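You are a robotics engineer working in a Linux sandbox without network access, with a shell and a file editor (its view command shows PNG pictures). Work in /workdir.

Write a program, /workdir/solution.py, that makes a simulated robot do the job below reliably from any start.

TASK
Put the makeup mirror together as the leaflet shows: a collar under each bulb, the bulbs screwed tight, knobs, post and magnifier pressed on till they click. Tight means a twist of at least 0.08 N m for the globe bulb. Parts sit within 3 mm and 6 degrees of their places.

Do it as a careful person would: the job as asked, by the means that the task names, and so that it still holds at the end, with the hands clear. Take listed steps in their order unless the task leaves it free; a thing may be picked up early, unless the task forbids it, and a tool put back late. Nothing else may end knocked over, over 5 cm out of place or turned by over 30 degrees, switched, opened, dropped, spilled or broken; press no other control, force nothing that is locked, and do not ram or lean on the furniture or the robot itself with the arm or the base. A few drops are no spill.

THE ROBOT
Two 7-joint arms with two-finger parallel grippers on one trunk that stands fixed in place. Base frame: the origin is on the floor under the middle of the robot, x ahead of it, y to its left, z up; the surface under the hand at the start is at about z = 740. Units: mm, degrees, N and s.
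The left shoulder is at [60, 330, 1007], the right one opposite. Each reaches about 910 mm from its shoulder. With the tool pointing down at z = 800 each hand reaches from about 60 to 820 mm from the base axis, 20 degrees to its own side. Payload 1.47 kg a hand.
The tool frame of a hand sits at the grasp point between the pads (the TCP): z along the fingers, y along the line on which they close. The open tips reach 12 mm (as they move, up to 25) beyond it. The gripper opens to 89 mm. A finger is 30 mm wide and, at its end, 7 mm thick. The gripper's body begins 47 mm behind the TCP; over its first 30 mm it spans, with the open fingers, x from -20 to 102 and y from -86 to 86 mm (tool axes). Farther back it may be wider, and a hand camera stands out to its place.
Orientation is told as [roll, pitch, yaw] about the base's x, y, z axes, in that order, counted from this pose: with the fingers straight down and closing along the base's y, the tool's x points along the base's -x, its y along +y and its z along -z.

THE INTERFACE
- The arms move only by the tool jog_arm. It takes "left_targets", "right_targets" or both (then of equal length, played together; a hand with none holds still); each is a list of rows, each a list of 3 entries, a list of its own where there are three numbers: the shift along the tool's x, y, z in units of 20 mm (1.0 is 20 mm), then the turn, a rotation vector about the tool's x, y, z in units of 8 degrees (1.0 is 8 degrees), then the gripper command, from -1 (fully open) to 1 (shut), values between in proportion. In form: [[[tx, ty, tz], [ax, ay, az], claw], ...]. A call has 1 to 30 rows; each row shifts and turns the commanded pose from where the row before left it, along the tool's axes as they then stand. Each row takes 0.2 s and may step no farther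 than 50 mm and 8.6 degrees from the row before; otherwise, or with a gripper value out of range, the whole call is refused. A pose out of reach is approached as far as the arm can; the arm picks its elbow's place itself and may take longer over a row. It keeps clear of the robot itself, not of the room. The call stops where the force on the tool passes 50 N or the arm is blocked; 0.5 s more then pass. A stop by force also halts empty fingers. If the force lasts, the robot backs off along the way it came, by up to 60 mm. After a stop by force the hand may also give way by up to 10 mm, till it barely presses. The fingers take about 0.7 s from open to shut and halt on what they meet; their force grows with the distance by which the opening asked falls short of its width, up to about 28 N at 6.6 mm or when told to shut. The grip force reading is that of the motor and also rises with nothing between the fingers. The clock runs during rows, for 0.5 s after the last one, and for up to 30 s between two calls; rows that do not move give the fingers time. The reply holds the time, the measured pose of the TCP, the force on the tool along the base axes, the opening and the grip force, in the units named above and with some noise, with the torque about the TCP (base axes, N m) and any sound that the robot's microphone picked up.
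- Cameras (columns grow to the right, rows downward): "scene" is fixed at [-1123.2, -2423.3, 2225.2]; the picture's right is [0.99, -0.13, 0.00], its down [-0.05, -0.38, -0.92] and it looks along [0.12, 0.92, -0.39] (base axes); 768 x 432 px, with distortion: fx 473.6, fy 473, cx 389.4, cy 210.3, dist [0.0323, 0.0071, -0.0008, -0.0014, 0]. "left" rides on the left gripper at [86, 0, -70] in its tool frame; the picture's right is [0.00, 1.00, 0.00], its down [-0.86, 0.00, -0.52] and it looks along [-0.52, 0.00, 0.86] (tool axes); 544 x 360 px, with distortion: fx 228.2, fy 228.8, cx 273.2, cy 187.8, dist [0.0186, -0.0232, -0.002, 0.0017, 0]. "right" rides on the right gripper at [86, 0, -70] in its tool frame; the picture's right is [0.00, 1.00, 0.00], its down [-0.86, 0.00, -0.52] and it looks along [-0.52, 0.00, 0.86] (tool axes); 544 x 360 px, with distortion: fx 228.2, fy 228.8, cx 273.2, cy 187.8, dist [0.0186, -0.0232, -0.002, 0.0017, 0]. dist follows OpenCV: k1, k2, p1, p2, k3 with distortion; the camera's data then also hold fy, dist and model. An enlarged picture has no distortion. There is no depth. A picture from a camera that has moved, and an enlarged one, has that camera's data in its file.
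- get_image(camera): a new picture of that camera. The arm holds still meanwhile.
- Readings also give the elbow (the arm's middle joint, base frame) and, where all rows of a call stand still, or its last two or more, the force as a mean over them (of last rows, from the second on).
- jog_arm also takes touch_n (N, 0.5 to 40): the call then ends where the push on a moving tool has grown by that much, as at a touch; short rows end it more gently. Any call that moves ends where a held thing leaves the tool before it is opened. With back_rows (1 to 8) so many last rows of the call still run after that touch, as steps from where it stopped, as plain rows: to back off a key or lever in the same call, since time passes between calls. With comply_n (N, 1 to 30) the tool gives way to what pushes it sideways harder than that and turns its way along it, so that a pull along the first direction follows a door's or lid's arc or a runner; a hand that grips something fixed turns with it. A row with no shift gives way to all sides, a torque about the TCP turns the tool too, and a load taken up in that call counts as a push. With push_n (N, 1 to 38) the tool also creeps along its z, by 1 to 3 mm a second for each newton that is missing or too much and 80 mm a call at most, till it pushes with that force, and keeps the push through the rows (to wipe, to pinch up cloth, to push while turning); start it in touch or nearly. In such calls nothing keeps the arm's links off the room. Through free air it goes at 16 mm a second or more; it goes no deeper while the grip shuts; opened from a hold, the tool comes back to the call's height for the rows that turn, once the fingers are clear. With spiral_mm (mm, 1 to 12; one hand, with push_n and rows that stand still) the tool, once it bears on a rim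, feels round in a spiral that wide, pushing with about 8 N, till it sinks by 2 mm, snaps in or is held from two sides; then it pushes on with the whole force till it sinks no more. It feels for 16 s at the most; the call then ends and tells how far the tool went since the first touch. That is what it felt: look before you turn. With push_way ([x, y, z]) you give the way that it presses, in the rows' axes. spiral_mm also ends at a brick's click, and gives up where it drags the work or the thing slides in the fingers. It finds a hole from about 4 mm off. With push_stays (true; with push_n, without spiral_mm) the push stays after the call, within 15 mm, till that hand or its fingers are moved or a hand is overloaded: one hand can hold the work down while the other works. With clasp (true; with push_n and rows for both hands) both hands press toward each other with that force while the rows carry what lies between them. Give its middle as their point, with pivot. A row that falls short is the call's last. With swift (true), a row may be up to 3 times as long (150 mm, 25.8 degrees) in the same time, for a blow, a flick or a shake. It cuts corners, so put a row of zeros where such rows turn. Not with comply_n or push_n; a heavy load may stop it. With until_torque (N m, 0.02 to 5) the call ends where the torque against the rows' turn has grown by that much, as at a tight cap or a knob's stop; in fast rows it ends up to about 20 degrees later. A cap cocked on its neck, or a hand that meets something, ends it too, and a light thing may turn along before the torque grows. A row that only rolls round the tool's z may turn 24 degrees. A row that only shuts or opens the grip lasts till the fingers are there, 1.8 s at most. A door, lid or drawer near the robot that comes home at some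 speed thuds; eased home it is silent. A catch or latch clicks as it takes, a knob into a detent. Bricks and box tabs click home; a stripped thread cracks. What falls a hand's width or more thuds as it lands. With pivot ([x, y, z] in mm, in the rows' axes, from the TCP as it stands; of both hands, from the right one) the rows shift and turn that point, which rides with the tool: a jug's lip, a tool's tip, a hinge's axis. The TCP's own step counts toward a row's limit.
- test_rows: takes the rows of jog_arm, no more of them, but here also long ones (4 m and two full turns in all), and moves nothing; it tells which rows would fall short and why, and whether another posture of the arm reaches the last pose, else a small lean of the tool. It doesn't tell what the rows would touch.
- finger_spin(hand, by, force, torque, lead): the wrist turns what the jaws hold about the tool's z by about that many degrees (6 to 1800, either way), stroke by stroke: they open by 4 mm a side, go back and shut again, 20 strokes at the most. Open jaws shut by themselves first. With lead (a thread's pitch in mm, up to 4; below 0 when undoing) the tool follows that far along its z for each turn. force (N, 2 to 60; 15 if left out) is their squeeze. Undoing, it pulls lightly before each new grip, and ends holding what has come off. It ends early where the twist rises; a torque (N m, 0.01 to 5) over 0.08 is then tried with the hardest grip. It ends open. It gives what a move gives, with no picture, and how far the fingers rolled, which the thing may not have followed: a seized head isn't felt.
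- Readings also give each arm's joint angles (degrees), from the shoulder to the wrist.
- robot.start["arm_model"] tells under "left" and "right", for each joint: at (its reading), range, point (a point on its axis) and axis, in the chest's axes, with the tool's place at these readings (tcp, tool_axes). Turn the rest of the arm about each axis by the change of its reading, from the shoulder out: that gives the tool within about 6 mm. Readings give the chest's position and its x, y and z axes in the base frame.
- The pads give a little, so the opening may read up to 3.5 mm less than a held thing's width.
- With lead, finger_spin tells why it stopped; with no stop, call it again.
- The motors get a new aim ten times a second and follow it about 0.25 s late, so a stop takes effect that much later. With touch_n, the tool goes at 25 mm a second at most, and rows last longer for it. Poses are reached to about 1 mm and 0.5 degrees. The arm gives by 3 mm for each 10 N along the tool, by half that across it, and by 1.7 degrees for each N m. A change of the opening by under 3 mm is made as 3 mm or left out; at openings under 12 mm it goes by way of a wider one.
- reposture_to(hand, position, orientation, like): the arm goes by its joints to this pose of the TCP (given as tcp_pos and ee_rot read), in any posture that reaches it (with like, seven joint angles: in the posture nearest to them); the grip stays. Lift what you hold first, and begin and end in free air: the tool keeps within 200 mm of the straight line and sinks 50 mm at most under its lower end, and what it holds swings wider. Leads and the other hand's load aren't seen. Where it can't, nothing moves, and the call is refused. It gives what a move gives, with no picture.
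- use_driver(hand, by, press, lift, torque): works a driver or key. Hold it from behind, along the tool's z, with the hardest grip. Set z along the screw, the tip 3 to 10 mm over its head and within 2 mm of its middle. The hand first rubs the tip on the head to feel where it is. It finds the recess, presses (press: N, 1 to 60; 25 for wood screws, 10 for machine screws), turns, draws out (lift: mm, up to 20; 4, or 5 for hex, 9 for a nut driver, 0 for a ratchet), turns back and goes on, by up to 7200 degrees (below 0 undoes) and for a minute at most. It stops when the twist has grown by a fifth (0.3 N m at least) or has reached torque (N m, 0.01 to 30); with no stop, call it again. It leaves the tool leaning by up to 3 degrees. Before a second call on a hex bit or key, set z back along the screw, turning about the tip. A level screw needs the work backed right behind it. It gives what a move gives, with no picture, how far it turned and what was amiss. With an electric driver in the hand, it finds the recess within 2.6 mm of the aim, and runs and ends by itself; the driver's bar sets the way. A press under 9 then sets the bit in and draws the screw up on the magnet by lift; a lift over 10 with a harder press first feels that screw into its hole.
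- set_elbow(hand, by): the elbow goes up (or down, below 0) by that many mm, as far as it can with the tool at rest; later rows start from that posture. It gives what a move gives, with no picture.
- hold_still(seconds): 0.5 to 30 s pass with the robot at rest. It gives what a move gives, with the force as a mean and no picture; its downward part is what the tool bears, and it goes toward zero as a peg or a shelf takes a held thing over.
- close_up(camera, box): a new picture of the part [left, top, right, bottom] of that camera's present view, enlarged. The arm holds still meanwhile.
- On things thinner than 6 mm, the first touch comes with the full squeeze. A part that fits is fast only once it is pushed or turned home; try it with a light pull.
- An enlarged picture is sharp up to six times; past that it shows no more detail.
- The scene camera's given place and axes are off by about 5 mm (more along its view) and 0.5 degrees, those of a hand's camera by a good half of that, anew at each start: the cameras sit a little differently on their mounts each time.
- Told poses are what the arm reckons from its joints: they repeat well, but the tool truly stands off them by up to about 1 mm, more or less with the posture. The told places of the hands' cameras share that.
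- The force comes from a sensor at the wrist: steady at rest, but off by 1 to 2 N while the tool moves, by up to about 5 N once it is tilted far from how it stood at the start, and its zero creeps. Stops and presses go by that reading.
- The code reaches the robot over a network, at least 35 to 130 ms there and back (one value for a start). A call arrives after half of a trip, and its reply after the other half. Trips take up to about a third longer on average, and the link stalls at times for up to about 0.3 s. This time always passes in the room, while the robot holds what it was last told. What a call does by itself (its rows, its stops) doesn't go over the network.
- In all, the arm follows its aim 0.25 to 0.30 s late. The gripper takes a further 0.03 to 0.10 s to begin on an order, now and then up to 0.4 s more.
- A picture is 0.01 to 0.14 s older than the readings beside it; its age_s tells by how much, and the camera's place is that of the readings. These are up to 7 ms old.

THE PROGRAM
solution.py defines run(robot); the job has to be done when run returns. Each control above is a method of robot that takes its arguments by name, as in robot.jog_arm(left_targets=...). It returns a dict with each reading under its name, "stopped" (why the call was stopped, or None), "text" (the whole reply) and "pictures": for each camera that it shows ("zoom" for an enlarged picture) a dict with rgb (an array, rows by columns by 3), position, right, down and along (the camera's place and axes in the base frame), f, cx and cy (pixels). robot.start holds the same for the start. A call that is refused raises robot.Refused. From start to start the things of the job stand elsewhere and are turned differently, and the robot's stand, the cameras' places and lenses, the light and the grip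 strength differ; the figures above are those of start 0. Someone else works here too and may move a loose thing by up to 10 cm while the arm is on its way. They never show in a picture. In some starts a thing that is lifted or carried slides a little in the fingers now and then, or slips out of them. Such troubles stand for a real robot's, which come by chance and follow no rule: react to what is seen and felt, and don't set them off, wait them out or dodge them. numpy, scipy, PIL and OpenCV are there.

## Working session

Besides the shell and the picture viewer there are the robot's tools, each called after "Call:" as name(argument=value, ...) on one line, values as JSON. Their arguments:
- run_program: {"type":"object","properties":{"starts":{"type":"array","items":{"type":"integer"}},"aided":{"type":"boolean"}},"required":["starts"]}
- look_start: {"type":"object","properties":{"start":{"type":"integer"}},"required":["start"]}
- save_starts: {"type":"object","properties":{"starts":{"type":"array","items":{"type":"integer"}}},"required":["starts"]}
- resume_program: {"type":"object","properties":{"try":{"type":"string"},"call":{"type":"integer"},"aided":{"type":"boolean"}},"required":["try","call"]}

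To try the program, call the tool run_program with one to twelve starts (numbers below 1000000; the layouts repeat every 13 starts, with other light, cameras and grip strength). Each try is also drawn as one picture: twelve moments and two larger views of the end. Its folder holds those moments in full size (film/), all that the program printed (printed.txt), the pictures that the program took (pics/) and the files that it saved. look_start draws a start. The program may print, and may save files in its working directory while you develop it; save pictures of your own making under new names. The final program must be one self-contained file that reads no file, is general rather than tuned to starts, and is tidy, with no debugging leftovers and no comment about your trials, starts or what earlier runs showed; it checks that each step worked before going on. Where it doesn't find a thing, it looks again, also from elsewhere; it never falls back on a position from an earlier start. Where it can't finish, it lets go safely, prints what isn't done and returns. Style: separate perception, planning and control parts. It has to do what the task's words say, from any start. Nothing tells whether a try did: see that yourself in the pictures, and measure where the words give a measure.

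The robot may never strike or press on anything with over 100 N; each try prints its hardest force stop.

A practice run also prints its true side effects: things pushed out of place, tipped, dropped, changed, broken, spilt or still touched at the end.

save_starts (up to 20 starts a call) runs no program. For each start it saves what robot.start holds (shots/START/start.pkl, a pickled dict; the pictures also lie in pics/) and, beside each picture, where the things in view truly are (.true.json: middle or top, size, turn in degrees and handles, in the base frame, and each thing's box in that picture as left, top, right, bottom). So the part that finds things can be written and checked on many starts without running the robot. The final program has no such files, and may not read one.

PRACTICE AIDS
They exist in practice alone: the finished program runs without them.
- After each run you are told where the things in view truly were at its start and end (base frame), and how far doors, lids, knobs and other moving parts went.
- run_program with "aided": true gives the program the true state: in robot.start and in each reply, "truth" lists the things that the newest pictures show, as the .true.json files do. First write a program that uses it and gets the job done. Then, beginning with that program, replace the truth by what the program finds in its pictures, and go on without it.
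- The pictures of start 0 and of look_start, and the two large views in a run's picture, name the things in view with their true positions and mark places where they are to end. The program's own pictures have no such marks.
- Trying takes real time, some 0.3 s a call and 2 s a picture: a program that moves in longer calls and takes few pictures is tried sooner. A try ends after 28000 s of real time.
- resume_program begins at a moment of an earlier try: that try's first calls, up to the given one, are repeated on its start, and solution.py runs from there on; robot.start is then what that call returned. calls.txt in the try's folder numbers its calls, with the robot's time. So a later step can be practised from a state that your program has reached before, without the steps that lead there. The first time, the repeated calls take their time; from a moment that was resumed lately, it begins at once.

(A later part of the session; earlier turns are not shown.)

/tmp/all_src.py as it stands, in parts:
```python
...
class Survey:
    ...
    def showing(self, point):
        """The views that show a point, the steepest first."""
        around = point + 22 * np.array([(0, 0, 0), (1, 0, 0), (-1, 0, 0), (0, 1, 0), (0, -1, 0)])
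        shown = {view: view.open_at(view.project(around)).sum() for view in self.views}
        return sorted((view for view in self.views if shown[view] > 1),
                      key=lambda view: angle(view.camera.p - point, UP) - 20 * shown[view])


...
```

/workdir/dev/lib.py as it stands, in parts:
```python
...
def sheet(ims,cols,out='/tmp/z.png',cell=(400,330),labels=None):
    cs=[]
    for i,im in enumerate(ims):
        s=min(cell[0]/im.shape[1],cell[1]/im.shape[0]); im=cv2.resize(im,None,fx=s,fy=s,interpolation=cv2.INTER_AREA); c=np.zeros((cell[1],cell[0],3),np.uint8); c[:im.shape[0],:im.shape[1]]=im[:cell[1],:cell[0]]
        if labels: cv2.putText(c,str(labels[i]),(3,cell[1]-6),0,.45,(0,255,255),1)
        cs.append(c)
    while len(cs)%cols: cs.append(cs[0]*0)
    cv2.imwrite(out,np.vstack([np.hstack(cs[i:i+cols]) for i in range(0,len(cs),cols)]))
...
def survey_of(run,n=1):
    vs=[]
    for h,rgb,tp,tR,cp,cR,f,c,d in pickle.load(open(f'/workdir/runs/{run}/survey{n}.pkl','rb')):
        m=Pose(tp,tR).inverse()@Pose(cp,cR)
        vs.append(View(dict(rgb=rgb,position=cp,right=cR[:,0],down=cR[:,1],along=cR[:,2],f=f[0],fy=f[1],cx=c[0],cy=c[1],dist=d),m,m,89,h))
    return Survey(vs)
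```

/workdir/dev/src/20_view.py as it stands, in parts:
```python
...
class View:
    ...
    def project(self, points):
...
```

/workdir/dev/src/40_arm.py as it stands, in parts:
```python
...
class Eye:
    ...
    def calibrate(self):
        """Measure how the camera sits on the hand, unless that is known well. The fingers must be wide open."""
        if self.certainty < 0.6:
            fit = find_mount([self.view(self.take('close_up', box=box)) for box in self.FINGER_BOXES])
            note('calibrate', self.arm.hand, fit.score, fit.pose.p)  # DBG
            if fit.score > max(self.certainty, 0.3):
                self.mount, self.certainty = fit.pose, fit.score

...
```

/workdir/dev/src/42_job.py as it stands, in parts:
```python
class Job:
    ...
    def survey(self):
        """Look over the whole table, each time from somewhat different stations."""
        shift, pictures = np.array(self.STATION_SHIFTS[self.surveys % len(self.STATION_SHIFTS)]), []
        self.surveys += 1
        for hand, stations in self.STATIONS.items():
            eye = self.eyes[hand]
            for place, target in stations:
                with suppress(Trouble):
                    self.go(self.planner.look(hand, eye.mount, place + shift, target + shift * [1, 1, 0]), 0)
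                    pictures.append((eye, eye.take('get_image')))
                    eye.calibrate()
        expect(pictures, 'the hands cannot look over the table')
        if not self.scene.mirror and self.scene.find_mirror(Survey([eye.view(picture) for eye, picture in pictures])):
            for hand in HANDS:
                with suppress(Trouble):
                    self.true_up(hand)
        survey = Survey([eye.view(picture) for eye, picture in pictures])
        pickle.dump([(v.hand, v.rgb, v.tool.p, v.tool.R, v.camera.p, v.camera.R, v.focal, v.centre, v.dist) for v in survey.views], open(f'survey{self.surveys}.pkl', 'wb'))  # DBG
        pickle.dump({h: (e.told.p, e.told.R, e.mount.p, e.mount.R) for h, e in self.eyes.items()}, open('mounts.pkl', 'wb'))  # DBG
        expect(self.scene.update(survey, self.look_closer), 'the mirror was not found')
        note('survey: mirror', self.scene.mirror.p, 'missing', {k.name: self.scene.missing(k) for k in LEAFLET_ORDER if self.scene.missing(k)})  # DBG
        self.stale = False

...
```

```bash
cd /workdir/dev/src; cat 24_scene.py; cat ../lib.py
```

```text
class Scene:
    """What is known of the table: the room, the mirror, its seats and the parts."""
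    COARSE = (3, 2, 1.5, 1, .6, .6)
    FOUND, SURE = 0.4, 0.5     # the least score at which a fit is believed: from near by, and from afar
    WALL_Z, CLUTTER_Z, SIDE_Z = 3000., 1010., 800.

    def __init__(self):
        self.mat = self.table = self.mirror = self.tray = self.holder = self.survey = None
        self.things, self.seats = [], []
        for kind in LEAFLET_ORDER:
            for at in np.array(kind.seats, float):
                below = [seat for seat in self.seats if (seat.at[:2] == at[:2]).all()]
                self.seats.append(Seat(kind, at, *below))
        x, y = np.moveaxis(Space.GRID.xy, -1, 0)
        self.room = np.select([y > 450, x > 760], [self.WALL_Z, self.CLUTTER_Z], 850.).astype(np.float32)

    def update(self, survey, look_closer):
        """Take in a new survey; False if it doesn't show the mirror. `look_closer` gives close views of a point."""
        self.survey = survey
        if self.mat is None:
            self.map_room()
        if not self.find_mirror(survey):
            return False
        self.find_stands()
        self.find_things(look_closer)
        return True

    def find_mirror(self, survey):
        """Move the mirror to where a survey shows it; False if it doesn't."""
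        rough = survey.find('pink', FRAME, FACE_Z, range(0, 360, 3), 15, GLASS)
        outline = Group([(FRAME, (0, 0, 0))] + self.landmarks())
        fit = fit_contour(survey.views, outline, rough.pose, (6, 6, .7), .7, self.COARSE, spacing=1.5, spin=4)
        note('find_mirror', rough.score, fit.score, fit.pose.p)  # DBG
        if rough.score < 0.2 or fit.score < 0.15:
            return False
        self.shift_mirror(fit.pose)
        return True

    def refined(self, shape, fit):
        return fit_contour(self.survey.views, shape, fit.pose, (6, 6, .1), .01, self.COARSE, spacing=1, spin=4).pose

    def map_room(self):
        """Find the mat, the table's edges, the wall at its left one and the tall things behind the mat."""
        survey, grid = self.survey, self.survey.grid
        self.mat = self.refined(MAT, survey.find('wood', MAT, MAT_Z, range(-130, -49, 2), 25, sign=-1))
        local = self.mat.inverse()(grid.at(0))
        wood = grid.opened(survey.share('wood', TABLE_Z) > 0.3, 12)
        top = local[wood]
        self.table = Box(np.percentile(top, 0.1, axis=0), np.percentile(top, 99.9, axis=0))
        hidden = (local[..., 1] > MAT.high[1]) & ~wood
        tall = ndimage.binary_dilation(grid.opened(hidden, 45), iterations=10, mask=hidden)
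        self.open = self.table.covers(local, 5) & ~tall
        cells = Space.GRID.at(0)
        along = self.mat.inverse()(cells)[..., 0]
        self.room = np.select([along < self.table.low[0] + 5, tall[grid.index(cells)], along > self.table.high[0]],
                              [self.WALL_Z, self.CLUTTER_Z, self.SIDE_Z], TABLE_Z).astype(np.float32)

    def find_stands(self):
        """Find the bulbs' tray and the post's holder."""
        survey, cells = self.survey, self.survey.grid.at(0)
        free = self.open & ~FRAME.covers(self.mirror.inverse()(cells), 2)
        self.tray = self.refined(TRAY, survey.find('dark', TRAY, TRAY_Z, range(0, 180, 3), 12, where=free))
        free &= ~TRAY.covers(self.tray.inverse()(cells), 15)
        spots = [np.r_[xy, HOLDER_Z] for xy in survey.peaks(survey.blobs('dark', HOLDER_Z, 22, free), 0.02, 8)]
        fits = [locate(HOLDER, [Pose(spot, turn(UP, a)) for a in range(0, 90, 10)], survey.showing(spot), 20,
                       (3, 3, .1), .01, 6) for spot in spots if survey.showing(spot)]
        fit = max(fits, key=lambda f: f.score, default=Fit(None, 0))
        self.holder = fit.pose if fit.score > self.FOUND else None

    def find_things(self, look_closer):
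        """Keep the parts that are fast in the mirror or still in their places, and search for the others."""
        for thing in list(self.things):
            seat = self.seat_of(thing)
            if not (seat and seat.done):
                views, screens = self.survey.showing(thing.waist), self.screens(thing.waist, thing)
                fit = fit_contour(views, thing.kind.shape, thing.pose, 1, 3, (1, .6, .4), screens, 1.2)
                if fit.score < self.FOUND + 0.05:
                    self.forget(thing)
        floor, doubtful = self.floor(self.survey.grid.at(0)), []
        for kind in COLLARS, POSTS, MAGNIFIERS, BULBS, KNOBS:
            for xy in self.survey.candidates(kind, floor, self.vacant(kind)) if self.missing(kind) else ():
                views = self.survey.showing(np.r_[xy, FACE_Z])
                if views and self.wanted(kind, xy):
                    score = self.consider(kind, xy, views, self.SURE)
                    doubtful += [(score, kind, xy, views)] if 0.2 < score < self.SURE else []
        for _, kind, xy, views in sorted(doubtful, key=lambda doubt: -doubt[0])[:10]:
            if self.wanted(kind, xy):
                self.consider(kind, xy, look_closer(np.r_[xy, FACE_Z - 10]) + views[:2], self.FOUND)

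    def wanted(self, kind, xy):
        return self.missing(kind) and self.vacant(kind)[self.survey.grid.index(xy)]

    def consider(self, kind, xy, views, least):
        """Take a part of this kind into the scene if the views show one near this place; gives the score."""
        fit = self.recognise(kind, xy, views)
        note('cand', kind.name, xy, len(views), fit.score, fit.pose.p, angle(fit.pose.axis, UP))  # DBG
        if fit.score > least and kind is MAGNIFIERS and self.recognise(BULBS, xy, views).score > fit.score:
            return 0
        if fit.score > least and self.wanted(kind, fit.pose([0, 0, kind.waist])):
            self.add(Thing(kind, fit.pose))
        return fit.score

    def recognise(self, kind, xy, views, known=None):
        """Fit a part of this kind near a place, in whichever way it rests there."""
        floor = self.floor(np.array([[*xy, 0]]))[0]
        screens = self.screens(np.r_[xy, floor], known)
        guesses = [resting(kind, np.r_[xy, floor + height], leaning(tilt, heading))
                   for tilt, height in kind.rests + kind.perches for heading in range(0, 360 if tilt else 1, 15)]
        guesses += [self.place(seat).shifted(kind.holds * share * UP) for seat in self.seats for share in (0, 1)
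                    if seat.kind is kind and np.linalg.norm(self.place(seat).p[:2] - xy) < 20]
        fit = locate(kind.shape, guesses, views, 14, (5, 5, 3), 10, screens=screens)
        if known:
            same = locate(kind.shape, [known.pose], views, 8, (3, 3, 1), 5, screens=screens)
            fit = same if same.evidence > 0.9 * fit.evidence else fit
        return self.rested(kind, fit, views, screens)

    def rested(self, kind, fit, views, screens):
        """A fit that is near to a way of resting on the flat is held to that, if the views agree."""
        waist, axis = fit.pose([0, 0, kind.waist]), fit.pose.axis
        floor, ray = self.floor(waist[None])[0], views[0].camera.p - waist
        for tilt, height in kind.rests:
            if abs(angle(axis, UP) - tilt) < 10 and abs(floor + height - waist[2]) < 4:
                pose = resting(kind, waist + ray * (floor + height - waist[2]) / ray[2],
                               leaning(tilt, math.degrees(math.atan2(axis[1], axis[0]))))
                flat = fit_contour(views, kind.shape, pose, (2, 2, .15), 2 if tilt else .1, (1, .6, .4, .3), screens, 1.2)
                if flat.score > fit.score - 0.08:
                    return replace(flat, score=max(flat.score, fit.score))
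        return fit

    def marks_in_sight(self, seat, view, screens, skip):
        """The landmarks nearest to a seat that a view would show well, with their offsets from the seat."""
        marks = []
        for shape, at in sorted(self.landmarks(), key=lambda mark: np.linalg.norm(np.subtract(mark[1], seat.at))):
            pose = self.mirror @ Pose(at)
            others = [(s, p) for s, p in screens if np.linalg.norm((p.p - pose.p)[:2]) > 4 or p.p[2] > pose.p[2] + 3]
            if (len(marks) < 3 and not (skip and (at[:2] == seat.at[:2]).all()) and
                    Outline(view, shape, pose, 2, others).share > 0.45):
                marks.append((shape, np.subtract(at, seat.at)))
        return marks

    def sight(self, seat, marks, views, screens):
        """The exact place of a seat, from close views of these landmarks; the mirror is moved to agree."""
        place = self.place(seat)
        spots = np.array([place(at) for _, at in marks])
        screens = [(s, p) for s, p in screens
                   if ((np.linalg.norm((p.p - spots)[:, :2], axis=1) > 4) | (p.p[2] > spots[:, 2] + 3)).all()]
        fit = fit_contour(views, Group(marks), place, (3, 3, .6), .3, NARROWING, screens, 1.2, 1.5)
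        for i in range(len(views)):
            other = locate(Group(marks), [place], views[i:] + views[:i], 9, (3, 3, .6), .3, 1.5, screens)
            fit = max(fit, other, key=lambda f: f.evidence)
        note('  sight', len(marks), fit.score, fit.pose.p - place.p, fit.pose.p)  # DBG
        if fit.score > self.FOUND:
            spin = Rotation.from_matrix(fit.pose.R @ place.R.T).as_rotvec()[2]
            self.shift_mirror(self.mirror.turned(about(2, spin), place.p).shifted((fit.pose.p - place.p) * [1, 1, 0]))
            return fit.pose
        return None

    def seated(self, seat, place, view, held):
        """Fit the part that should stand in a seat, at any height at which it may do so."""
        screens = self.screens(place.p, seat.thing) + held
        fits = [fit_contour([view], seat.kind.shape, place.shifted(height * place.axis), (.4, .4, 3), 3,
                            (1.5, 1, .6, .4, .3), screens, 1.2) for height in np.arange(0, seat.kind.holds + 2, 2.5)]
        return max(fits, key=lambda fit: fit.evidence)

    def vacant(self, kind):
        """The cells where a part of this kind that isn't known yet may lie."""
        free, xy = self.open.copy(), self.survey.grid.xy
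        spots = [(t.waist, 0.55 * t.kind.width) for t in self.things if t.kind is kind or not self.seat_of(t)]
        if kind is KNOBS:
            spots += [(self.mirror(at), 15) for at in SOCKETS + [POST_HOLE]]
            spots += [(self.holder.p, 24)] if self.holder else []
        for point, radius in spots:
            free &= np.linalg.norm(xy - point[:2], axis=-1) > radius
        return free

    def add(self, thing):
        """Take a part into the scene; if it stands in a seat, say so."""
        self.things.append(thing)
        for seat in self.seats:
            if seat.kind is thing.kind and not seat.thing and self.stands_in(thing, seat):
                seat.thing = thing

    def stands_in(self, thing, seat):
        local = self.place(seat).inverse() @ thing.pose
        return (math.hypot(*local.p[:2]) < 3 and -3 < local.p[2] < thing.kind.holds + 1.5 and
                angle(local.axis, UP) < (15 if thing.kind is BULBS else 8))

    def forget(self, thing):
        self.things.remove(thing)
        seat = self.seat_of(thing)
        if seat:
            seat.thing, seat.done = None, False

    def missing(self, kind):
        return len(kind.seats) - sum(thing.kind is kind for thing in self.things)

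    def loose(self, kind):
        return [thing for thing in self.things if thing.kind is kind and not self.seat_of(thing)]

    def seat_of(self, thing):
        return next((seat for seat in self.seats if seat.thing is thing), None)

    def place(self, seat, mirror=None):
        return (mirror or self.mirror) @ Pose(seat.at)

    def shift_mirror(self, mirror):
        for seat in self.seats:
            if seat.thing:
                seat.thing.pose = mirror @ self.mirror.inverse() @ seat.thing.pose
        self.mirror = mirror

    def landmarks(self):
        """The uppermost shape at each station of the mirror, with its offset in the mirror's frame."""
        marks = {tuple(at[:2]): (shape, np.array(at)) for shape, at in FITTINGS + [(HOLE, POST_HOLE)]}
        for seat in self.seats:
            if seat.done:
                marks[tuple(seat.at[:2])] = (seat.kind.shape, seat.at)
        return list(marks.values())

    def furniture(self):
        return [(box, pose) for box, pose in ((MAT, self.mat), (TRAY, self.tray), (FRAME, self.mirror)) if pose]

    def floor(self, points):
        """The height of what a part would rest on at these points."""
        z = np.full(points.shape[:-1], TABLE_Z)
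        for box, pose in self.furniture():
            z[box.covers(pose.inverse()(points))] = pose.p[2]
        return z

    def solids(self, without=None):
        """Everything that stands on the table, as (shape, pose)."""
        solids = self.furniture() + [(t.kind.shape, t.pose) for t in self.things if t is not without]
        solids += [(HOLDER, self.holder)] if self.holder else []
        return solids + [(shape, self.mirror @ Pose(at)) for shape, at in FITTINGS if self.mirror]

    def screens(self, point, without=None):
        """What may hide a thing at this point from a camera."""
        return [(shape, pose) for shape, pose in self.solids(without) if shape is not MAT and
                (shape.covers(pose.inverse()(point), 60) if isinstance(shape, Box) else
                 np.linalg.norm(pose.p - point) < 100)]


import glob,json,pickle,os,sys
_src=''.join(open(f).read() for f in sorted(glob.glob('/workdir/dev/src/*.py')))
open('/tmp/all_src.py','w').write(_src)
exec(compile(_src,'/tmp/all_src.py','exec'))
NOM=Pose([86,0,-70],Rotation.from_matrix(np.array([[0,1,0],[-.856,0,-.517],[-.517,0,.856]]).T).as_matrix())
def loadpic(png):
    d=json.load(open(png[:-4]+'.json')); d['rgb']=cv2.imread(png)[:,:,::-1].copy(); return d
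def overlay(view,items,scale=1,crop=None):
    im=cv2.resize(view.rgb[:,:,::-1],None,fx=scale,fy=scale,interpolation=cv2.INTER_CUBIC).copy(); allp=[]
    for it in items:
        o=Outline(view,it[0],it[1],screens=it[2] if len(it)>2 else ())
        if len(o.points)<2: continue
        off,w,_=o.match(.2)
        for (u,v),ww in zip((o.pixels+.5)*scale-.5,w): cv2.circle(im,(int(round(u)),int(round(v))),1,(0,255,0) if ww>.4 else (0,0,255),-1); allp.append((u,v))
    if crop and allp:
        a=np.array(allp); lo=np.maximum(a.min(0)-crop,0).astype(int); hi=(a.max(0)+crop).astype(int); im=im[lo[1]:hi[1],lo[0]:hi[0]]
    return im[::-1,::-1].copy()
def sheet(ims,cols,out='/tmp/z.png',cell=(400,330),labels=None):
    cs=[]
    for i,im in enumerate(ims):
        s=min(cell[0]/im.shape[1],cell[1]/im.shape[0]); im=cv2.resize(im,None,fx=s,fy=s,interpolation=cv2.INTER_AREA); c=np.zeros((cell[1],cell[0],3),np.uint8); c[:im.shape[0],:im.shape[1]]=im[:cell[1],:cell[0]]
        if labels: cv2.putText(c,str(labels[i]),(3,cell[1]-6),0,.45,(0,255,255),1)
        cs.append(c)
    while len(cs)%cols: cs.append(cs[0]*0)
    cv2.imwrite(out,np.vstack([np.hstack(cs[i:i+cols]) for i in range(0,len(cs),cols)]))
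def V(png,op=89): return View(loadpic(png),NOM,NOM,op)
def tune(d,ev,steps=(1,.5,.2,.2,.1),keys=None):
    s,fs=ev(d,None)
    for st in steps:
        for key in keys or d:
            for sg in (1,-1):
                while True:
                    e=dict(d); e[key]=round(d[key]+sg*st,2)
                    try: s2,f2=ev(e,fs)
                    except Exception: break
                    if s2<=s: break
                    d,s,fs=e,s2,f2
    return d,s,fs
STARTS=[26,27,28,29,30,31,33,34,35,36,37,38]
def data(s): return pickle.load(open(f'/workdir/runs/012_start{s}/data.pkl','rb'))
def told(D,h):
    st=D['start']; return Pose(st[h+'_tcp_pos'],Rotation.from_euler('xyz',st[h+'_ee_rot'],degrees=True).as_matrix()@TOOL_DOWN).inverse()@camera_pose(st['pictures'][h])
np.set_printoptions(precision=2,suppress=True,linewidth=200)
def calib(vs):
    sh=FINGER_EDGES; sw=[Sweep(v,v.tool.p) for v in vs]; out=[]
    for dz in (-6,-3,0,3,6):
        st=vs[0].tool.shifted(dz*unit(vs[0].tool.p-vs[0].camera.p))
        p=np.mean([s.best(sh,st,9,spacing=.8).pose.p for s in sw],0)
        out.append(fit_contour(vs,sh,Pose(p,st.R),4,.35,widths=(2,1.5,1,.6,.3,.2,.15),spin=.35))
    f=max(out,key=lambda f:f.score); return f.pose.inverse()@vs[0].camera
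def load(s):
    D=data(s); D['told']={h:told(D,h) for h in HANDS}; D['mount']={h:Pose(*m) for h,m in pickle.load(open('/workdir/dev/mounts.pkl','rb'))[s].items()}
    D['V']=lambda p,h: View(p,D['told'][h],D['mount'][h],89,h)
    for v in D['views']: v['v']=D['V'](v['pic'],v['hand'])
    M=[t for t in D['truth'] if t['name']=='makeup mirror'][0]; D['M']=Pose([*M['centre'][:2],775],turn(UP,M['yaw']))
    return D
def scene_of(s):
    d=pickle.load(open(f'/tmp/scene{s}.pkl','rb')); C=Scene(); C.room=d['room']; C.table=Box(*d['table'])
    for k,v in d['poses'].items(): setattr(C,k,Pose(*v))
    K={k.name:k for k in LEAFLET_ORDER}
    for n,p,R in d['things']: C.add(Thing(K[n],Pose(p,R)))
    return C
def kins():
    st=pickle.load(open('/workdir/shots/0/start.pkl','rb')); return {h:Kinematics(st['arm_model'][h],np.array(st['chest position'])) for h in HANDS}
def survey_of(run,n=1):
    vs=[]
    for h,rgb,tp,tR,cp,cR,f,c,d in pickle.load(open(f'/workdir/runs/{run}/survey{n}.pkl','rb')):
        m=Pose(tp,tR).inverse()@Pose(cp,cR)
        vs.append(View(dict(rgb=rgb,position=cp,right=cR[:,0],down=cR[:,1],along=cR[:,2],f=f[0],fy=f[1],cx=c[0],cy=c[1],dist=d),m,m,89,h))
    return Survey(vs)
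```

```bash
cd /workdir; ls /tmp/*.py /tmp/scene*.pkl 2>&1 | head -30; dmesg 2>/dev/null | tail -5; grep -h true_mount runs/014_*/log.txt | cut -c1-170; grep -v -e cand -e travel runs/014_start45/log.txt | cut -c1-150 | grep -B7 TROUBLE | head -90
```

```text
/tmp/a.py
/tmp/all_src.py
/tmp/cache.py
/tmp/k.py
/tmp/lay.py
/tmp/m1.py
/tmp/m2.py
/tmp/m3.py
/tmp/o.py
/tmp/r.py
/tmp/scene26.pkl
/tmp/scene27.pkl
/tmp/scene28.pkl
/tmp/scene29.pkl
/tmp/scene30.pkl
/tmp/scene31.pkl
/tmp/scene33.pkl
/tmp/scene34.pkl
/tmp/scene35.pkl
/tmp/scene36.pkl
/tmp/scene37.pkl
/tmp/scene38.pkl
/tmp/t.py
/tmp/t1.py
/tmp/t2.py
/tmp/t3.py
/tmp/t4.py
/tmp/t5.py
/tmp/t6.py
/tmp/t7.py
[ 139] true_mount [np.float64(0.8), np.float64(0.82), np.float64(0.78)] [616.63  48.67   0.16  -0.14] 183.17 [-0.05 -0.01  0.05  0.07  0.01 -0.05]
[ 164] true_mount [np.float64(0.83), np.float64(0.83), np.float64(0.81)] [ 582.52 -187.52    0.92   -0.3 ] 182.68 [ 0.05  0.02 -0.04 -0.06 -0.01  0.05]
[ 142] true_mount [np.float64(0.8), np.float64(0.8), np.float64(0.75)] [441.13 141.52   0.45  -0.66] 183.34 [ 0.1   0.01 -0.1  -0.11  0.01  0.1 ]
[ 168] true_mount [np.float64(0.78), np.float64(0.77), np.float64(0.75)] [400.71 -17.04   1.13  -0.63] 182.76 [-0.03  0.09  0.12 -0.08 -0.09 -0.01]
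[ 135] true_mount [np.float64(0.75), np.float64(0.82), np.float64(0.79)] [569.73 115.07   0.15   0.09] 182.70 [-0.05 -0.1  -0.04  0.17  0.09 -0.07]
[ 159] true_mount [np.float64(0.8), np.float64(0.85), np.float64(0.83)] [ 583.16 -125.      0.49   -0.02] 183.31 [-0.11 -0.07  0.06  0.2   0.05 -0.12]
[ 133] true_mount [np.float64(0.77), np.float64(0.81), np.float64(0.78)] [597.98 111.72   1.1    0.87] 182.41 [ 0.01 -0.08 -0.09  0.08  0.08  0.  ]
[ 156] true_mount [np.float64(0.79), np.float64(0.78), np.float64(0.75)] [ 575.99 -127.52    0.68    0.17] 183.17 [-0.04 -0.02  0.03  0.06  0.01 -0.04]
[ 132] true_mount [np.float64(0.81), np.float64(0.82), np.float64(0.74)] [478.53  53.2   -0.36   0.51] 183.11 [-0.04  0.07  0.12 -0.04 -0.07 -0.03]
[ 163] true_mount [np.float64(0.8), np.float64(0.8), np.float64(0.74)] [ 452.24 -109.      0.9    -0.19] 182.92 [ 0.05 -0.08 -0.14  0.05  0.09  0.04]
[ 127] true_mount [np.float64(0.8), np.float64(0.82), np.float64(0.76)] [610.53  88.5    0.53   0.21] 182.68 [ 0.04 -0.02 -0.07 -0.02  0.03  0.04]
[ 156] true_mount [np.float64(0.82), np.float64(0.85), np.float64(0.81)] [ 601.11 -151.18    1.23   -0.34] 182.31 [ 0.08  0.01 -0.08 -0.09  0.    0.08]
[ 138] true_mount [np.float64(0.81), np.float64(0.82), np.float64(0.77)] [454.4  200.37   0.99   0.01] 183.01 [ 0.01 -0.04 -0.06  0.04  0.05  0.01]
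[ 163] true_mount [np.float64(0.87), np.float64(0.85), np.float64(0.79)] [437.9   36.85   0.39  -0.4 ] 183.34 [ 0.04  0.05  0.01 -0.1  -0.05  0.05]
[ 139] true_mount [np.float64(0.81), np.float64(0.86), np.float64(0.82)] [570.29  33.9    0.19   0.15] 182.50 [-0.06 -0.    0.07  0.07 -0.01 -0.06]
[ 164] true_mount [np.float64(0.8), np.float64(0.81), np.float64(0.82)] [ 556.84 -206.31    0.9     0.43] 182.64 [ 0.01 -0.02 -0.03  0.02  0.02  0.  ]
[ 137] true_mount [np.float64(0.84), np.float64(0.88), np.float64(0.81)] [579.39  16.3   -1.32   0.27] 183.15 [-0.08  0.02  0.12  0.06 -0.03 -0.08]
[ 168] true_mount [np.float64(0.82), np.float64(0.82), np.float64(0.79)] [ 553.12 -222.11    1.14   -0.07] 183.64 [ 0. -0. -0. -0.  0.  0.]
[ 136] true_mount [np.float64(0.75), np.float64(0.81), np.float64(0.79)] [576.57 226.11  -0.44   0.16] 183.02 [ 0.14 -0.08 -0.24 -0.04  0.11  0.12]
[ 161] true_mount [np.float64(0.77), np.float64(0.83), np.float64(0.77)] [603.23 -13.78   0.03  -0.3 ] 183.65 [ 0.02  0.05  0.02 -0.08 -0.04  0.03]
[ 135] true_mount [np.float64(0.78), np.float64(0.84), np.float64(0.8)] [511.35 186.45  -0.27   0.32] 182.90 [ 0.05 -0.06 -0.11  0.02  0.06  0.04]
[ 163] true_mount [np.float64(0.84), np.float64(0.85), np.float64(0.82)] [455.5  -46.93   0.98   0.18] 182.89 [ 0.04  0.06  0.01 -0.1  -0.05  0.05]
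[ 132] true_mount [np.float64(0.84), np.float64(0.85), np.float64(0.77)] [458.93 -78.15   0.54  -0.45] 183.52 [-0.1   0.    0.13  0.1  -0.02 -0.1 ]
[ 164] true_mount [np.float64(0.85), np.float64(0.83), np.float64(0.79)] [ 432.53 -239.81    0.78   -0.63] 183.19 [-0.03  0.02  0.06  0.01 -0.03 -0.03]
[ 242] survey: mirror [688.36 -34.05 774.59] missing {}
[ 242] == call 64 collar [-120.   82.    0.] bring
[ 253]  plan right 4.20 final [ 736.69 -374.94  755.33] 0.01 tilt 30.00 29.99 grip [-9.   0.  23.6] open 50.00
[ 292]   take 0.75 1.00 [ 0.23 -0.3   0.11] 0.02 [ 736.92 -375.23  755.44]
[ 302]   shut 35.60 [ 0.08 -0.27  0.52] [ 0.2  0.1 -0.2]
[ 316]   grip collar 0.80 [-0.81  0.11 -0.41] 0.55 loose 0.79 [-0.86  0.12 -0.4 ] 0.75
[ 329] find_mirror 0.24166769 0.11 [544.   238.57 775.01]
[ 339] TROUBLE the mirror is not where it was
--
[1312]   felt 0.22 [0.25 0.24 0.22]
[1322]   sight 3 0.81 [0.05 0.   0.45] [ 683.36 -154.82  774.67]
[1324]   inspect collar 0.85 0.92 [-0.16  0.28  0.06] 0.38
[1324] == call 212 collar [-120.  -82.    0.] bring
[1326]  plan right 0.47 final [ 657.38 -235.77  755.33] 0.00 tilt 0.00 0.27 grip [ 0.   0.  20.4] open 50.00
[1336]   take 0.82 1.00 [-0.15 -1.3   0.09] 0.00 [ 657.23 -237.08  755.42]
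[1352]   shut 0.00 [-0.93  0.07  0.68] [-0.1 -0.2  0. ]
[1357] TROUBLE the fingers did not take it properly
--
[2791]   shut 39.60 [0.13 0.12 0.54] [-0.2  0.3  0. ]
[2818]   grip bulb 0.75 [-0.05 -0.01  0.33] 1.29 loose 0.75 [ 0.45 -0.21 -0.37] 2.86
[2820]   sight 1 0.79 [ 0.33 -0.23  0.32] [773.56  81.68 774.93]
[2822]   inspect collar 0.85 0.84 [-0.01  0.05 -0.05] 0.11
[2831]   aim [0. 0. 0.] err [ 0.1   0.42 -0.37]
[2838]   felt 8.83 [0.01 0.62 8.83]
[2851] find_mirror 0.24122699 0.08 [928.3  291.43 774.9 ]
[2859] TROUBLE the mirror is not where it was
--
[3421]   shut 39.60 [-0.7   0.29  0.35] [ 0.1  0.1 -0.2]
[3450]   grip bulb 0.70 [ 0.81 -0.42  0.76] 1.68 loose 0.72 [ 0.08 -0.51  1.78] 0.45
[3452]   sight 1 0.78 [-0.32 -0.49  1.16] [ 765.39 -158.78  775.16]
[3454]   inspect collar 0.84 0.86 [-0.04  0.02  0.02] 0.30
[3468]   aim [0. 0. 0.] err [-0.71 -0.64  0.23]
[3476]   felt 8.70 [-0.63  0.2   8.7 ]
[3489] find_mirror 0.26525944 0.10 [930.24 -85.09 774.68]
[3497] TROUBLE the mirror is not where it was
```

```bash
cd /workdir; cat > dev/pic.py <<'E'
# usage: pic.py run call call ...   -> sheet of the pictures taken at those calls (ranges a-b allowed)
import sys,glob,cv2,numpy as np
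run='/workdir/runs/'+sys.argv[1]
calls=[l.split() for l in open(run+'/calls.txt') if l[0].isdigit()]
nums=[int(c[0]) for c in calls if c[3] in('close_up','get_image')]
pics=sorted(p for p in glob.glob(run+'/pics/*.png') if not p.split('/')[-1].startswith('000'))
want=[]
for a in sys.argv[2:]:
    lo,_,hi=a.partition('-'); want+=range(int(lo),int(hi or lo)+1)
print(len(nums),len(pics))
sel=[(n,p) for n,p in zip(nums,pics) if n in want]
cs=[]
for n,p in sel:
    im=cv2.resize(cv2.imread(p),(408,270),interpolation=cv2.INTER_AREA)[::-1,::-1].copy(); cv2.putText(im,f'{n} {p.split("/")[-1]}',(3,264),0,.45,(0,255,255),1); cs.append(im)
cols=min(3,len(cs))
while len(cs)%cols: cs.append(cs[0]*0)
cv2.imwrite('/tmp/z.png',np.vstack([np.hstack(cs[i:i+cols]) for i in range(0,len(cs),cols)]))
E
grep -e '== call' -e TROUBLE runs/014_start45/log.txt | cut -c1-100 | grep -B1 -A1 TROUBLE; ls runs/014_start45/pics | grep png | head -30 | tr '\n' ' '; sed -n 64,85p runs/014_start45/calls.txt | tr '\n' ';'
```

```text
[ 242] == call 64 collar [-120.   82.    0.] bring
[ 339] TROUBLE the mirror is not where it was
[ 502] == call 88 collar [120.  82.   0.] survey
--
[1324] == call 212 collar [-120.  -82.    0.] bring
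[1357] TROUBLE the fingers did not take it properly
[1359] == call 224 collar [120. -82.   0.] survey
--
[2743] == call 530 bulb [-120.    82.     0.5] bring
[2859] TROUBLE the mirror is not where it was
[2859] == call 556 bulb [-120.    82.     0.5] survey
--
[3388] == call 676 bulb [120.   82.    0.5] bring
[3497] TROUBLE the mirror is not where it was
000_left.png 000_right.png 000_scene.png 006_right.png 007_zoom.png 008_zoom.png 012_right.png 015_right.png 019_right.png 022_right.png 026_right.png 032_left.png 033_zoom.png 034_zoom.png 037_left.png 041_left.png 044_left.png 048_left.png 051_left.png 055_zoom.png 058_zoom.png 062_zoom.png 068_zoom.png 071_zoom.png 075_zoom.png 080_zoom.png 090_zoom.png 091_right.png 093_right.png 110_right.png 64 74.7 s close_up;65 106.5 s reposture_to;66 107.5 s hold_still;67 108.7 s jog_arm;68 108.7 s close_up;69 112.2 s jog_arm;70 114.2 s jog_arm;71 115.8 s jog_arm;72 117.0 s jog_arm;73 118.6 s reposture_to;74 120.2 s reposture_to;75 121.2 s hold_still;76 121.3 s close_up;77 121.7 s get_image;78 123.1 s jog_arm;79 123.2 s get_image;80 128.9 s jog_arm;81 130.1 s jog_arm;82 131.1 s jog_arm;83 134.7 s reposture_to;84 135.7 s hold_still;85 139.1 s jog_arm;
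```

```bash
cd /workdir; for s in 40 41 46 49 51; do echo "=== $s"; grep -v -e cand runs/014_start$s/log.txt | cut -c1-120 | awk '/== call/{h=$0} {a[NR]=$0} /TROUBLE/{print h; for(i=NR-3;i<=NR;i++) print a[i]; print ""}'; done
```

```text
=== 40
[1180] == call 157 collar [120.  82.   0.] bring
[1255]   pushed -0.69 [-0.52  0.43 -0.69]
[1264]   sight 2 0.61 [-1.39  1.48  0.09] [399.18 -17.04 773.68]
[1266]   inspect collar 0.62 0.68 [-0.51 -0.18 -3.45] 2.32
[1266] TROUBLE the collar does not stand in its seat

=== 41
[2101] == call 367 bulb [120.   82.    0.5] secure
[2422]   tighten 0.16 [-0.1 -0.6  0.8]
[2427]   tighten 0.47 [-0.8 -1.   0.9]
[2437] find_mirror 0.2910232 0.39 [658.46  -0.08 774.93]
[2446] TROUBLE the seat cannot be made out

[2702] == call 517 bulb [-120.    82.     0.5] secure
[2702]  screw plan left 1.82 120 29.85
[2710]   travel left 1 [733.16 117.22 881.26] err 0.45 0.78
[2718] find_mirror 0.2562117 0.04 [440.97 221.14 774.98]
[2726] TROUBLE the mirror is not where it was

[3232] == call 641 bulb [120.    0.    0.5] bring
[3232]   inspect bulb 0.91 1.00 [-0.   -0.02  1.91] 0.52
[3232] == call 641 bulb [120.    0.    0.5] bring
[3235]  plan left 6.98 final [501.25 322.58 769.74] 88.99 tilt 50.64 40.08 grip [-5.    0.   20.15] open 54.00
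[3235] TROUBLE there is no free way

=== 46
[ 624] == call 112 collar [120.  82.   0.] bring
[ 674]   grip collar 0.81 [ 0.34 -0.03 -0.03] 0.60 loose 0.81 [ 0.45 -0.02 -0.1 ] 0.49
[ 685] find_mirror 0.25014403 0.19 [445.18 263.68 775.04]
[ 734]   sight 1 0.24 [ 0.3  -0.65 -0.02] [585.23 223.13 775.28]
[ 734] TROUBLE the seat cannot be made out

[1381] == call 229 collar [-120.   82.    0.] bring
[1446]   aim [0. 0. 0.] err [-1.06 -0.61 -0.34]
[1455]   felt 0.06 [0.74 0.43 0.06]
[1469] find_mirror 0.43815175 0.56 [565.18 105.69 774.04]
[1477] TROUBLE the seat cannot be made out

[3525] == call 655 bulb [120.   82.    0.5] bring
[3547]   take 0.79 1.00 [ 0.29 -0.56  0.02] 0.89 [619.91 413.24 768.85]
[3557]   STOPPED jog_arm stopped in row 7 (left hand): the arm was blocked; the commanded pose is now the measured one
[3559]   STOPPED jog_arm stopped in row 2 (left hand): the arm was blocked; the commanded pose is now the measured one
[3559] TROUBLE something is in the way

=== 49
[ 520] == call 77 collar [120.  82.   0.] bring
[ 584]   aim [0. 0. 0.] err [ 0.22 -0.49  0.45]
[ 592]   felt 1.96 [0.46 0.01 1.96]
[ 604] find_mirror 0.30322814 0.50 [671.55 116.22 774.81]
[ 612] TROUBLE the seat cannot be made out

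[ 721] == call 144 collar [120.  82.   0.] secure
[ 799]   push 10 [772.2   8.1 816.2] [  -0.2   20.8 -150.5] F [-2.3 -1.7  9.3] idle [-0.2  0.1  0.5]
[ 805]   sight 2 0.54 [-3.11 -0.78  0.06] [763.62   4.79 773.76]
[ 807]   inspect collar 0.26 0.34 [ 0.04  0.12 -1.59] 1.60
[ 807] TROUBLE the collar does not stand in its seat

[1433] == call 245 collar [-120.   82.    0.] bring
[1515]   felt 0.02 [-0.03 -0.16  0.02]
[1524]   sight 2 0.64 [ 2.74 -1.63  0.04] [742.29 242.5  775.09]
[1525]   inspect collar 0.53 0.93 [ 0.07 -0.22  5.8 ] 1.58
[1525] TROUBLE the collar does not stand in its seat

[2819] == call 554 bulb [120.   82.    0.5] bring
[2902]   aim [0. 0. 0.] err [-0.31 -0.4   0.57]
[2907]   felt 9.45 [-0.17  0.08  9.45]
[2919] find_mirror 0.24798264 0.11 [930.76 131.42 775.05]
[2927] TROUBLE the mirror is not where it was

[3432] == call 699 bulb [120.    0.    0.5] bring
[3432]   inspect bulb 0.91 1.00 [0.01 0.04 1.53] 0.32
[3432] == call 699 bulb [120.    0.    0.5] bring
[3437]  plan left 3.94 final [455.41 290.49 760.94] 88.69 tilt 48.69 39.61 grip [ 0.    0.   13.15] open 54.00
[3437] TROUBLE there is no free way

=== 51
[1180] == call 142 collar [120. -82.   0.] bring
[1243]   aim [0. 0. 0.] err [0.37 0.19 0.58]
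[1253]   felt -0.20 [-0.32  0.45 -0.21]
[1266] find_mirror 0.46367696 0.47 [ 564.2  -178.64  774.21]
[1274] TROUBLE the seat cannot be made out

[1443] == call 219 collar [120.   0.   0.] bring
[1461]   travel right 1 [ 739.6  -584.99  833.8 ] err 0.43 1.33
[1464]   take 0.81 1.00 [-0.01 -1.4   0.02] 0.01 [ 734.56 -586.38  755.5 ]
[1482]   shut 0.00 [0.52 0.39 0.07] [ 0.   0.3 -0.7]
[1488] TROUBLE the fingers did not take it properly

[3137] == call 569 bulb [-120.     0.     0.5] bring
[3154]   travel right 1 [813.98 -16.99 836.7 ] err 0.96 2.10
[3158]   take 0.78 1.00 [0.21 0.3  0.02] 1.32 [821.   -16.96 769.75]
[3171]   shut 39.60 [-0.21 -0.01  0.35] [-0.1  0.2  0.1]
[3175] TROUBLE there is no free way
```

```bash
cd /workdir; python3 - <<'E'
import cv2,numpy as np,glob
def pics(run):
    run='/workdir/runs/'+run
    calls=[l.split() for l in open(run+'/calls.txt') if l[0].isdigit()]
    nums=[(int(c[0]),c[3]) for c in calls if c[3] in('close_up','get_image')]
    ps=sorted((p for p in glob.glob(run+'/pics/*.png') if not p.split('/')[-1].startswith('000')),key=lambda p:int(p.split('/')[-1].split('_')[0]))
    return [(n,k,p) for (n,k),p in zip(nums,ps)]
sel=[]
for run,lo in (('014_start45',65),('014_start45',531),('014_start46',113),('014_start46',230),('014_start49',78),('014_start51',143),('014_start41',368),('014_start41',518),('014_start49',555)):
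    x=[(n,p) for n,k,p in pics(run) if n>lo and k=='get_image']
    if x: sel.append((run[-2:]+' '+str(x[0][0]),x[0][1]))
cs=[]
for n,p in sel:
    im=cv2.resize(cv2.imread(p),(408,270),interpolation=cv2.INTER_AREA)[::-1,::-1].copy(); cv2.putText(im,n,(3,264),0,.45,(0,255,255),1); cs.append(im)
while len(cs)%3: cs.append(cs[0]*0)
cv2.imwrite('/tmp/z.png',np.vstack([np.hstack(cs[i:i+3]) for i in range(0,len(cs),3)]))
E
sed -i "s/^pics=sorted(p for p in glob.glob(run+'\/pics\/\*.png') if not p.split('\/')\[-1\].startswith('000'))/pics=sorted((p for p in glob.glob(run+'\/pics\/*.png') if not p.split('\/')[-1].startswith('000')),key=lambda p:int(p.split('\/')[-1].split('_')[0]))/" dev/pic.py; grep ^pics dev/pic.py
```

```text
pics=sorted((p for p in glob.glob(run+'/pics/*.png') if not p.split('/')[-1].startswith('000')),key=lambda p:int(p.split('/')[-1].split('_')[0]))
```

View /tmp/z.png

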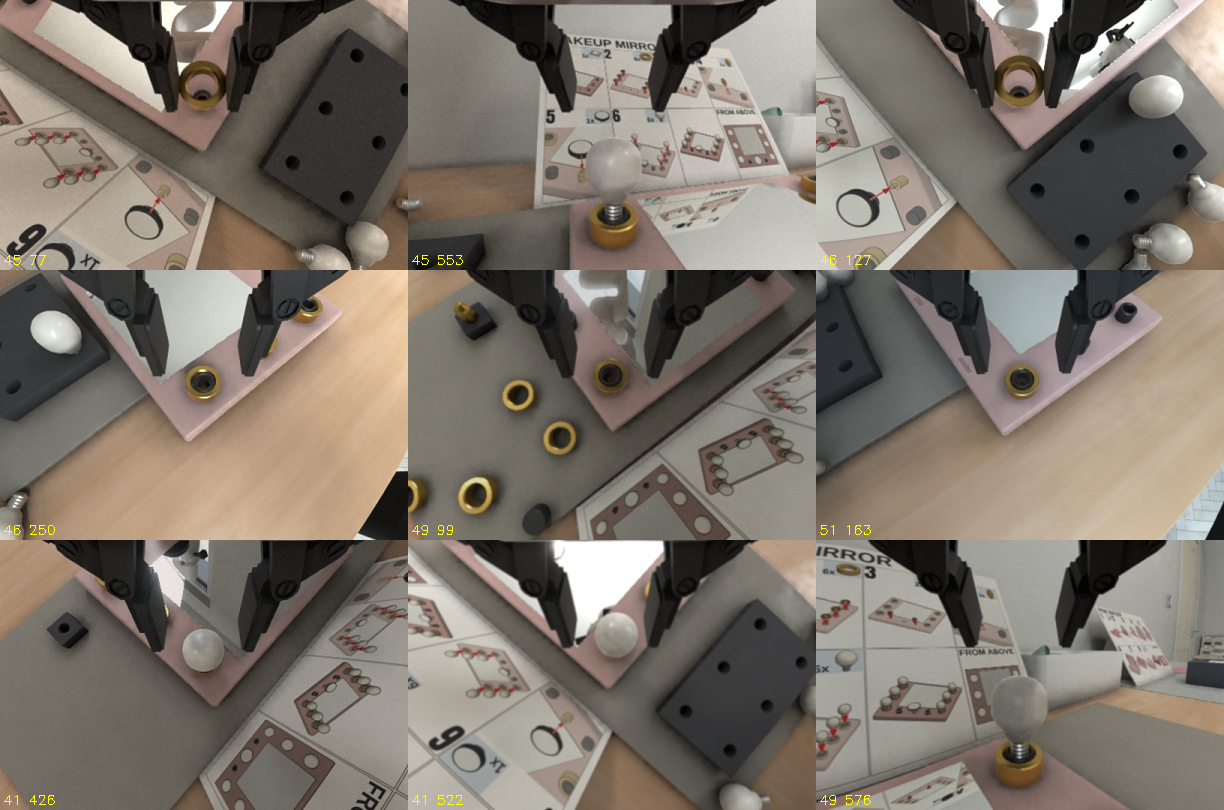

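```bash
cd /workdir; cat /tmp/t6.py; cat /tmp/t7.py; for s in 43 48 50; do echo == $s; grep -i -e 'cand post' -e 'TROUBLE' runs/014_start$s/log.txt | cut -c1-130 | head -14; done; cat > /tmp/p.py <<'E'
exec(open('/workdir/dev/lib.py').read())
ims=[]
import re
for s in 43,48,50:
    sv=survey_of(f'014_start{s}')
    l=[x for x in open(f'/workdir/runs/014_start{s}/log.txt') if 'cand post' in x][0]
    xy=np.array(re.findall(r'\[([^\]]*)\]',l)[1].split(),float)
    for v in sv.showing(np.r_[xy,760])[:3]:
        u,w=v.project(np.r_[xy,760]).astype(int); im=cv2.copyMakeBorder(v.rgb[:,:,::-1],60,60,70,70,0)[w:w+120,u:u+140]
        ims.append(cv2.resize(im,None,fx=3,fy=3,interpolation=cv2.INTER_CUBIC)[::-1,::-1].copy())
sheet(ims,3,cell=(350,300))
E
python3 /tmp/p.py
```

```text
exec(open('/workdir/dev/lib.py').read())
os.chdir('/tmp')
def gd(k,g):
    w=g([0,0,k.waist]); return 'p%.0f%s x%.0f d%.0f'%(math.degrees(math.atan2(-g.axis[0],-g.axis[2])),'s%.0f'%math.degrees(math.asin(g.axis[1])) if abs(g.axis[1])>.1 else '',w[0],tip_depth(k.width)-w[2])
for s in [int(a) for a in sys.argv[1:]]:
    C=scene_of(s); P=Planner(C,kins()); t=time.time(); print('==',s)
    for k in LEAFLET_ORDER:
        seats=sorted([x for x in C.seats if x.kind is k],key=lambda x:-min(np.linalg.norm(C.place(x).p-K.shoulder) for K in P.kinematics.values()))
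        out=[]
        for seat in seats:
            o=''
            for n in range(3):
                if not C.loose(k): break
                L=P.carry(k,C.place(seat),C.loose(k))
                if not np.isfinite(L.cost): o+='FAIL'; break
                o+='%s%.1f[%s]%s'%(L.take.hand[0],L.cost,gd(k,L.grip),'' if L.final else '>')
                L.thing.pose=L.goal
                if L.final:
                    seat.thing=L.thing; seat.done=True
                    if k is BULBS: m,st=P.screw(L.thing,L.goal); o+='S%s%.1f/%d/%.0f'%((m.hand or '-')[0],m.cost,st,angle(m.tool.axis,-UP) if m.hand else 0)
                    elif k is not COLLARS: m=P.press(L.thing); o+='P%s%.1f/%.0f'%(m.hand[0],m.cost,angle(m.tool.axis,-UP))
                    break
            out.append(o)
        print(k.name[:3],' | '.join(out))
    print(round(time.time()-t),'s')
exec(open('/workdir/dev/lib.py').read())
os.chdir('/tmp')
for s in STARTS:
    C=scene_of(s); P=Planner(C,kins()); out=[]
    for th in C.things:
        k=th.kind; g,r=grips_of(k); sp=P.space(without=th)
        c=min((P.rate(sp,h,[th.pose],g,k.width).cost[0].min(-1)+r).min() for h in HANDS)
        if c>3.5:
            C2=scene_of(s); C2.things=[]; sp=Planner(C2,kins()).space()
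            c2=min((P.rate(sp,h,[th.pose],g,k.width).cost[0].min(-1)+r).min() for h in HANDS)
            out.append('%s%s ax%s %.1f alone %.1f'%(k.name,th.waist.round(),th.pose.axis,c,c2))
    print(s,out)
C=scene_of(26); P=Planner(C,kins()); sp=P.space()
im=cv2.applyColorMap(np.clip((sp.heights-735)*2.5,0,255).astype(np.uint8),cv2.COLORMAP_TURBO)[::-1,::-1]
cv2.imwrite('/tmp/z.png',im[:850,150:])
== 43
[ 214] cand post [ 587.5 -245. ] 5 0.23 [ 590.02 -224.67  757.99] 89.51
[ 216] cand post [ 667.5 -412.5] 4 0.29 [ 685.48 -387.72  746.76] 87.83
[ 218] cand post [ 762.5 -402.5] 4 0.30 [ 761.04 -412.24  758.  ] 88.75
[ 221] cand post [ 750.  -382.5] 4 0.30 [ 760.04 -413.28  757.99] 89.09
[ 224] cand post [ 642.5 -227.5] 4 0.32 [ 649.59 -220.75  757.99] 89.08
[ 226] cand post [ 672.5 -387.5] 4 0.26 [ 677.57 -384.25  757.98] 90.02
[ 229] cand post [ 702.5 -200. ] 6 0.29 [ 709.55 -189.2   757.96] 91.21
[ 231] cand post [ 605.  -347.5] 6 0.27 [ 582.57 -334.87  758.02] 88.58
[ 233] cand post [ 602.5 -325. ] 4 0.29 [ 583.42 -331.46  758.01] 88.60
[ 606] TROUBLE the mirror is not where it was
[ 795] cand post [ 587.5 -245. ] 9 0.19 [ 563.87 -218.91  758.02] 89.79
[ 795] cand post [ 757.5 -397.5] 2 0.33 [ 757.48 -413.36  757.97] 89.79
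[ 796] cand post [ 755. -260.] 4 0.32 [ 741.81 -261.56  758.  ] 89.69
[ 797] cand post [ 682.5 -187.5] 6 0.27 [ 703.78 -205.49  757.99] 90.47
== 48
[ 219] cand post [ 532.5 -275. ] 4 0.43 [ 533.42 -253.48  757.99] 90.52
[ 220] cand post [ 645.  -542.5] 1 0.36 [ 641.82 -542.82  749.  ] 89.46
[ 222] cand post [ 742.5 -410. ] 4 0.24 [ 731.05 -439.47  758.  ] 90.02
[ 225] cand post [ 667.5 -310. ] 4 0.31 [ 694.08 -325.67  757.99] 89.66
[ 228] cand post [ 735.  -312.5] 4 0.27 [ 759.14 -329.84  758.  ] 89.79
[ 231] cand post [ 622.5 -367.5] 6 0.27 [ 646.56 -382.71  758.01] 88.66
[ 235] cand post [ 600.  -297.5] 4 0.26 [ 623.14 -322.88  757.98] 90.12
[ 237] cand post [ 665. -575.] 2 0.31 [ 674.07 -550.1   749.  ] 89.77
[ 239] cand post [ 752.5 -447.5] 4 0.25 [ 756.4  -421.4   760.84] 100.82
[ 488] cand post [ 532.5 -275. ] 3 0.54 [ 533.12 -253.92  757.98] 90.06
[ 641] TROUBLE the fingers did not take it properly
[ 747] cand post [ 532.5 -277.5] 5 0.40 [ 532.49 -253.47  757.99] 90.16
[ 747] cand post [732.5 -12.5] 4 0.46 [730.89  14.15 782.17] 92.78
[ 748] cand post [ 652.5 -537.5] 2 0.32 [ 645.94 -540.45  749.01] 89.40
== 50
[ 239] cand post [ 555. -175.] 8 0.19 [ 529.25 -194.11  757.99] 90.54
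[ 243] cand post [ 687.5 -232.5] 4 0.23 [ 702.17 -259.97  757.99] 90.40
[ 248] cand post [ 552.5 -447.5] 6 0.26 [ 568.94 -442.23  748.98] 90.74
[ 254] cand post [ 742.5 -190. ] 6 0.28 [ 741.99 -222.25  757.98] 90.42
[ 259] cand post [ 572.5 -445. ] 6 0.26 [ 571.68 -443.15  748.99] 90.63
[ 265] cand post [ 682.5 -187.5] 6 0.26 [ 680.37 -219.53  757.96] 92.24
[ 269] cand post [ 765.  -297.5] 4 0.28 [ 793.04 -313.19  758.01] 90.09
[ 273] cand post [ 677.5 -270. ] 4 0.27 [ 687.68 -236.01  757.99] 90.31
[ 279] cand post [ 617.5 -187.5] 9 0.27 [ 619.26 -185.72  758.03] 88.51
[ 553] cand post [ 742.5 -190. ] 3 0.29 [ 747.23 -185.85  757.98] 90.63
[ 560] cand post [ 765.  -297.5] 3 0.26 [ 795.96 -302.86  758.  ] 90.17
[ 568] cand post [ 677.5 -270. ] 3 0.28 [ 671.52 -258.84  758.  ] 89.04
[ 586] cand post [ 617.5 -187.5] 3 0.26 [ 614.69 -218.49  758.  ] 90.15
[ 622] cand post [ 572.5 -445. ] 3 0.31 [ 573.22 -442.86  749.  ] 90.23
```

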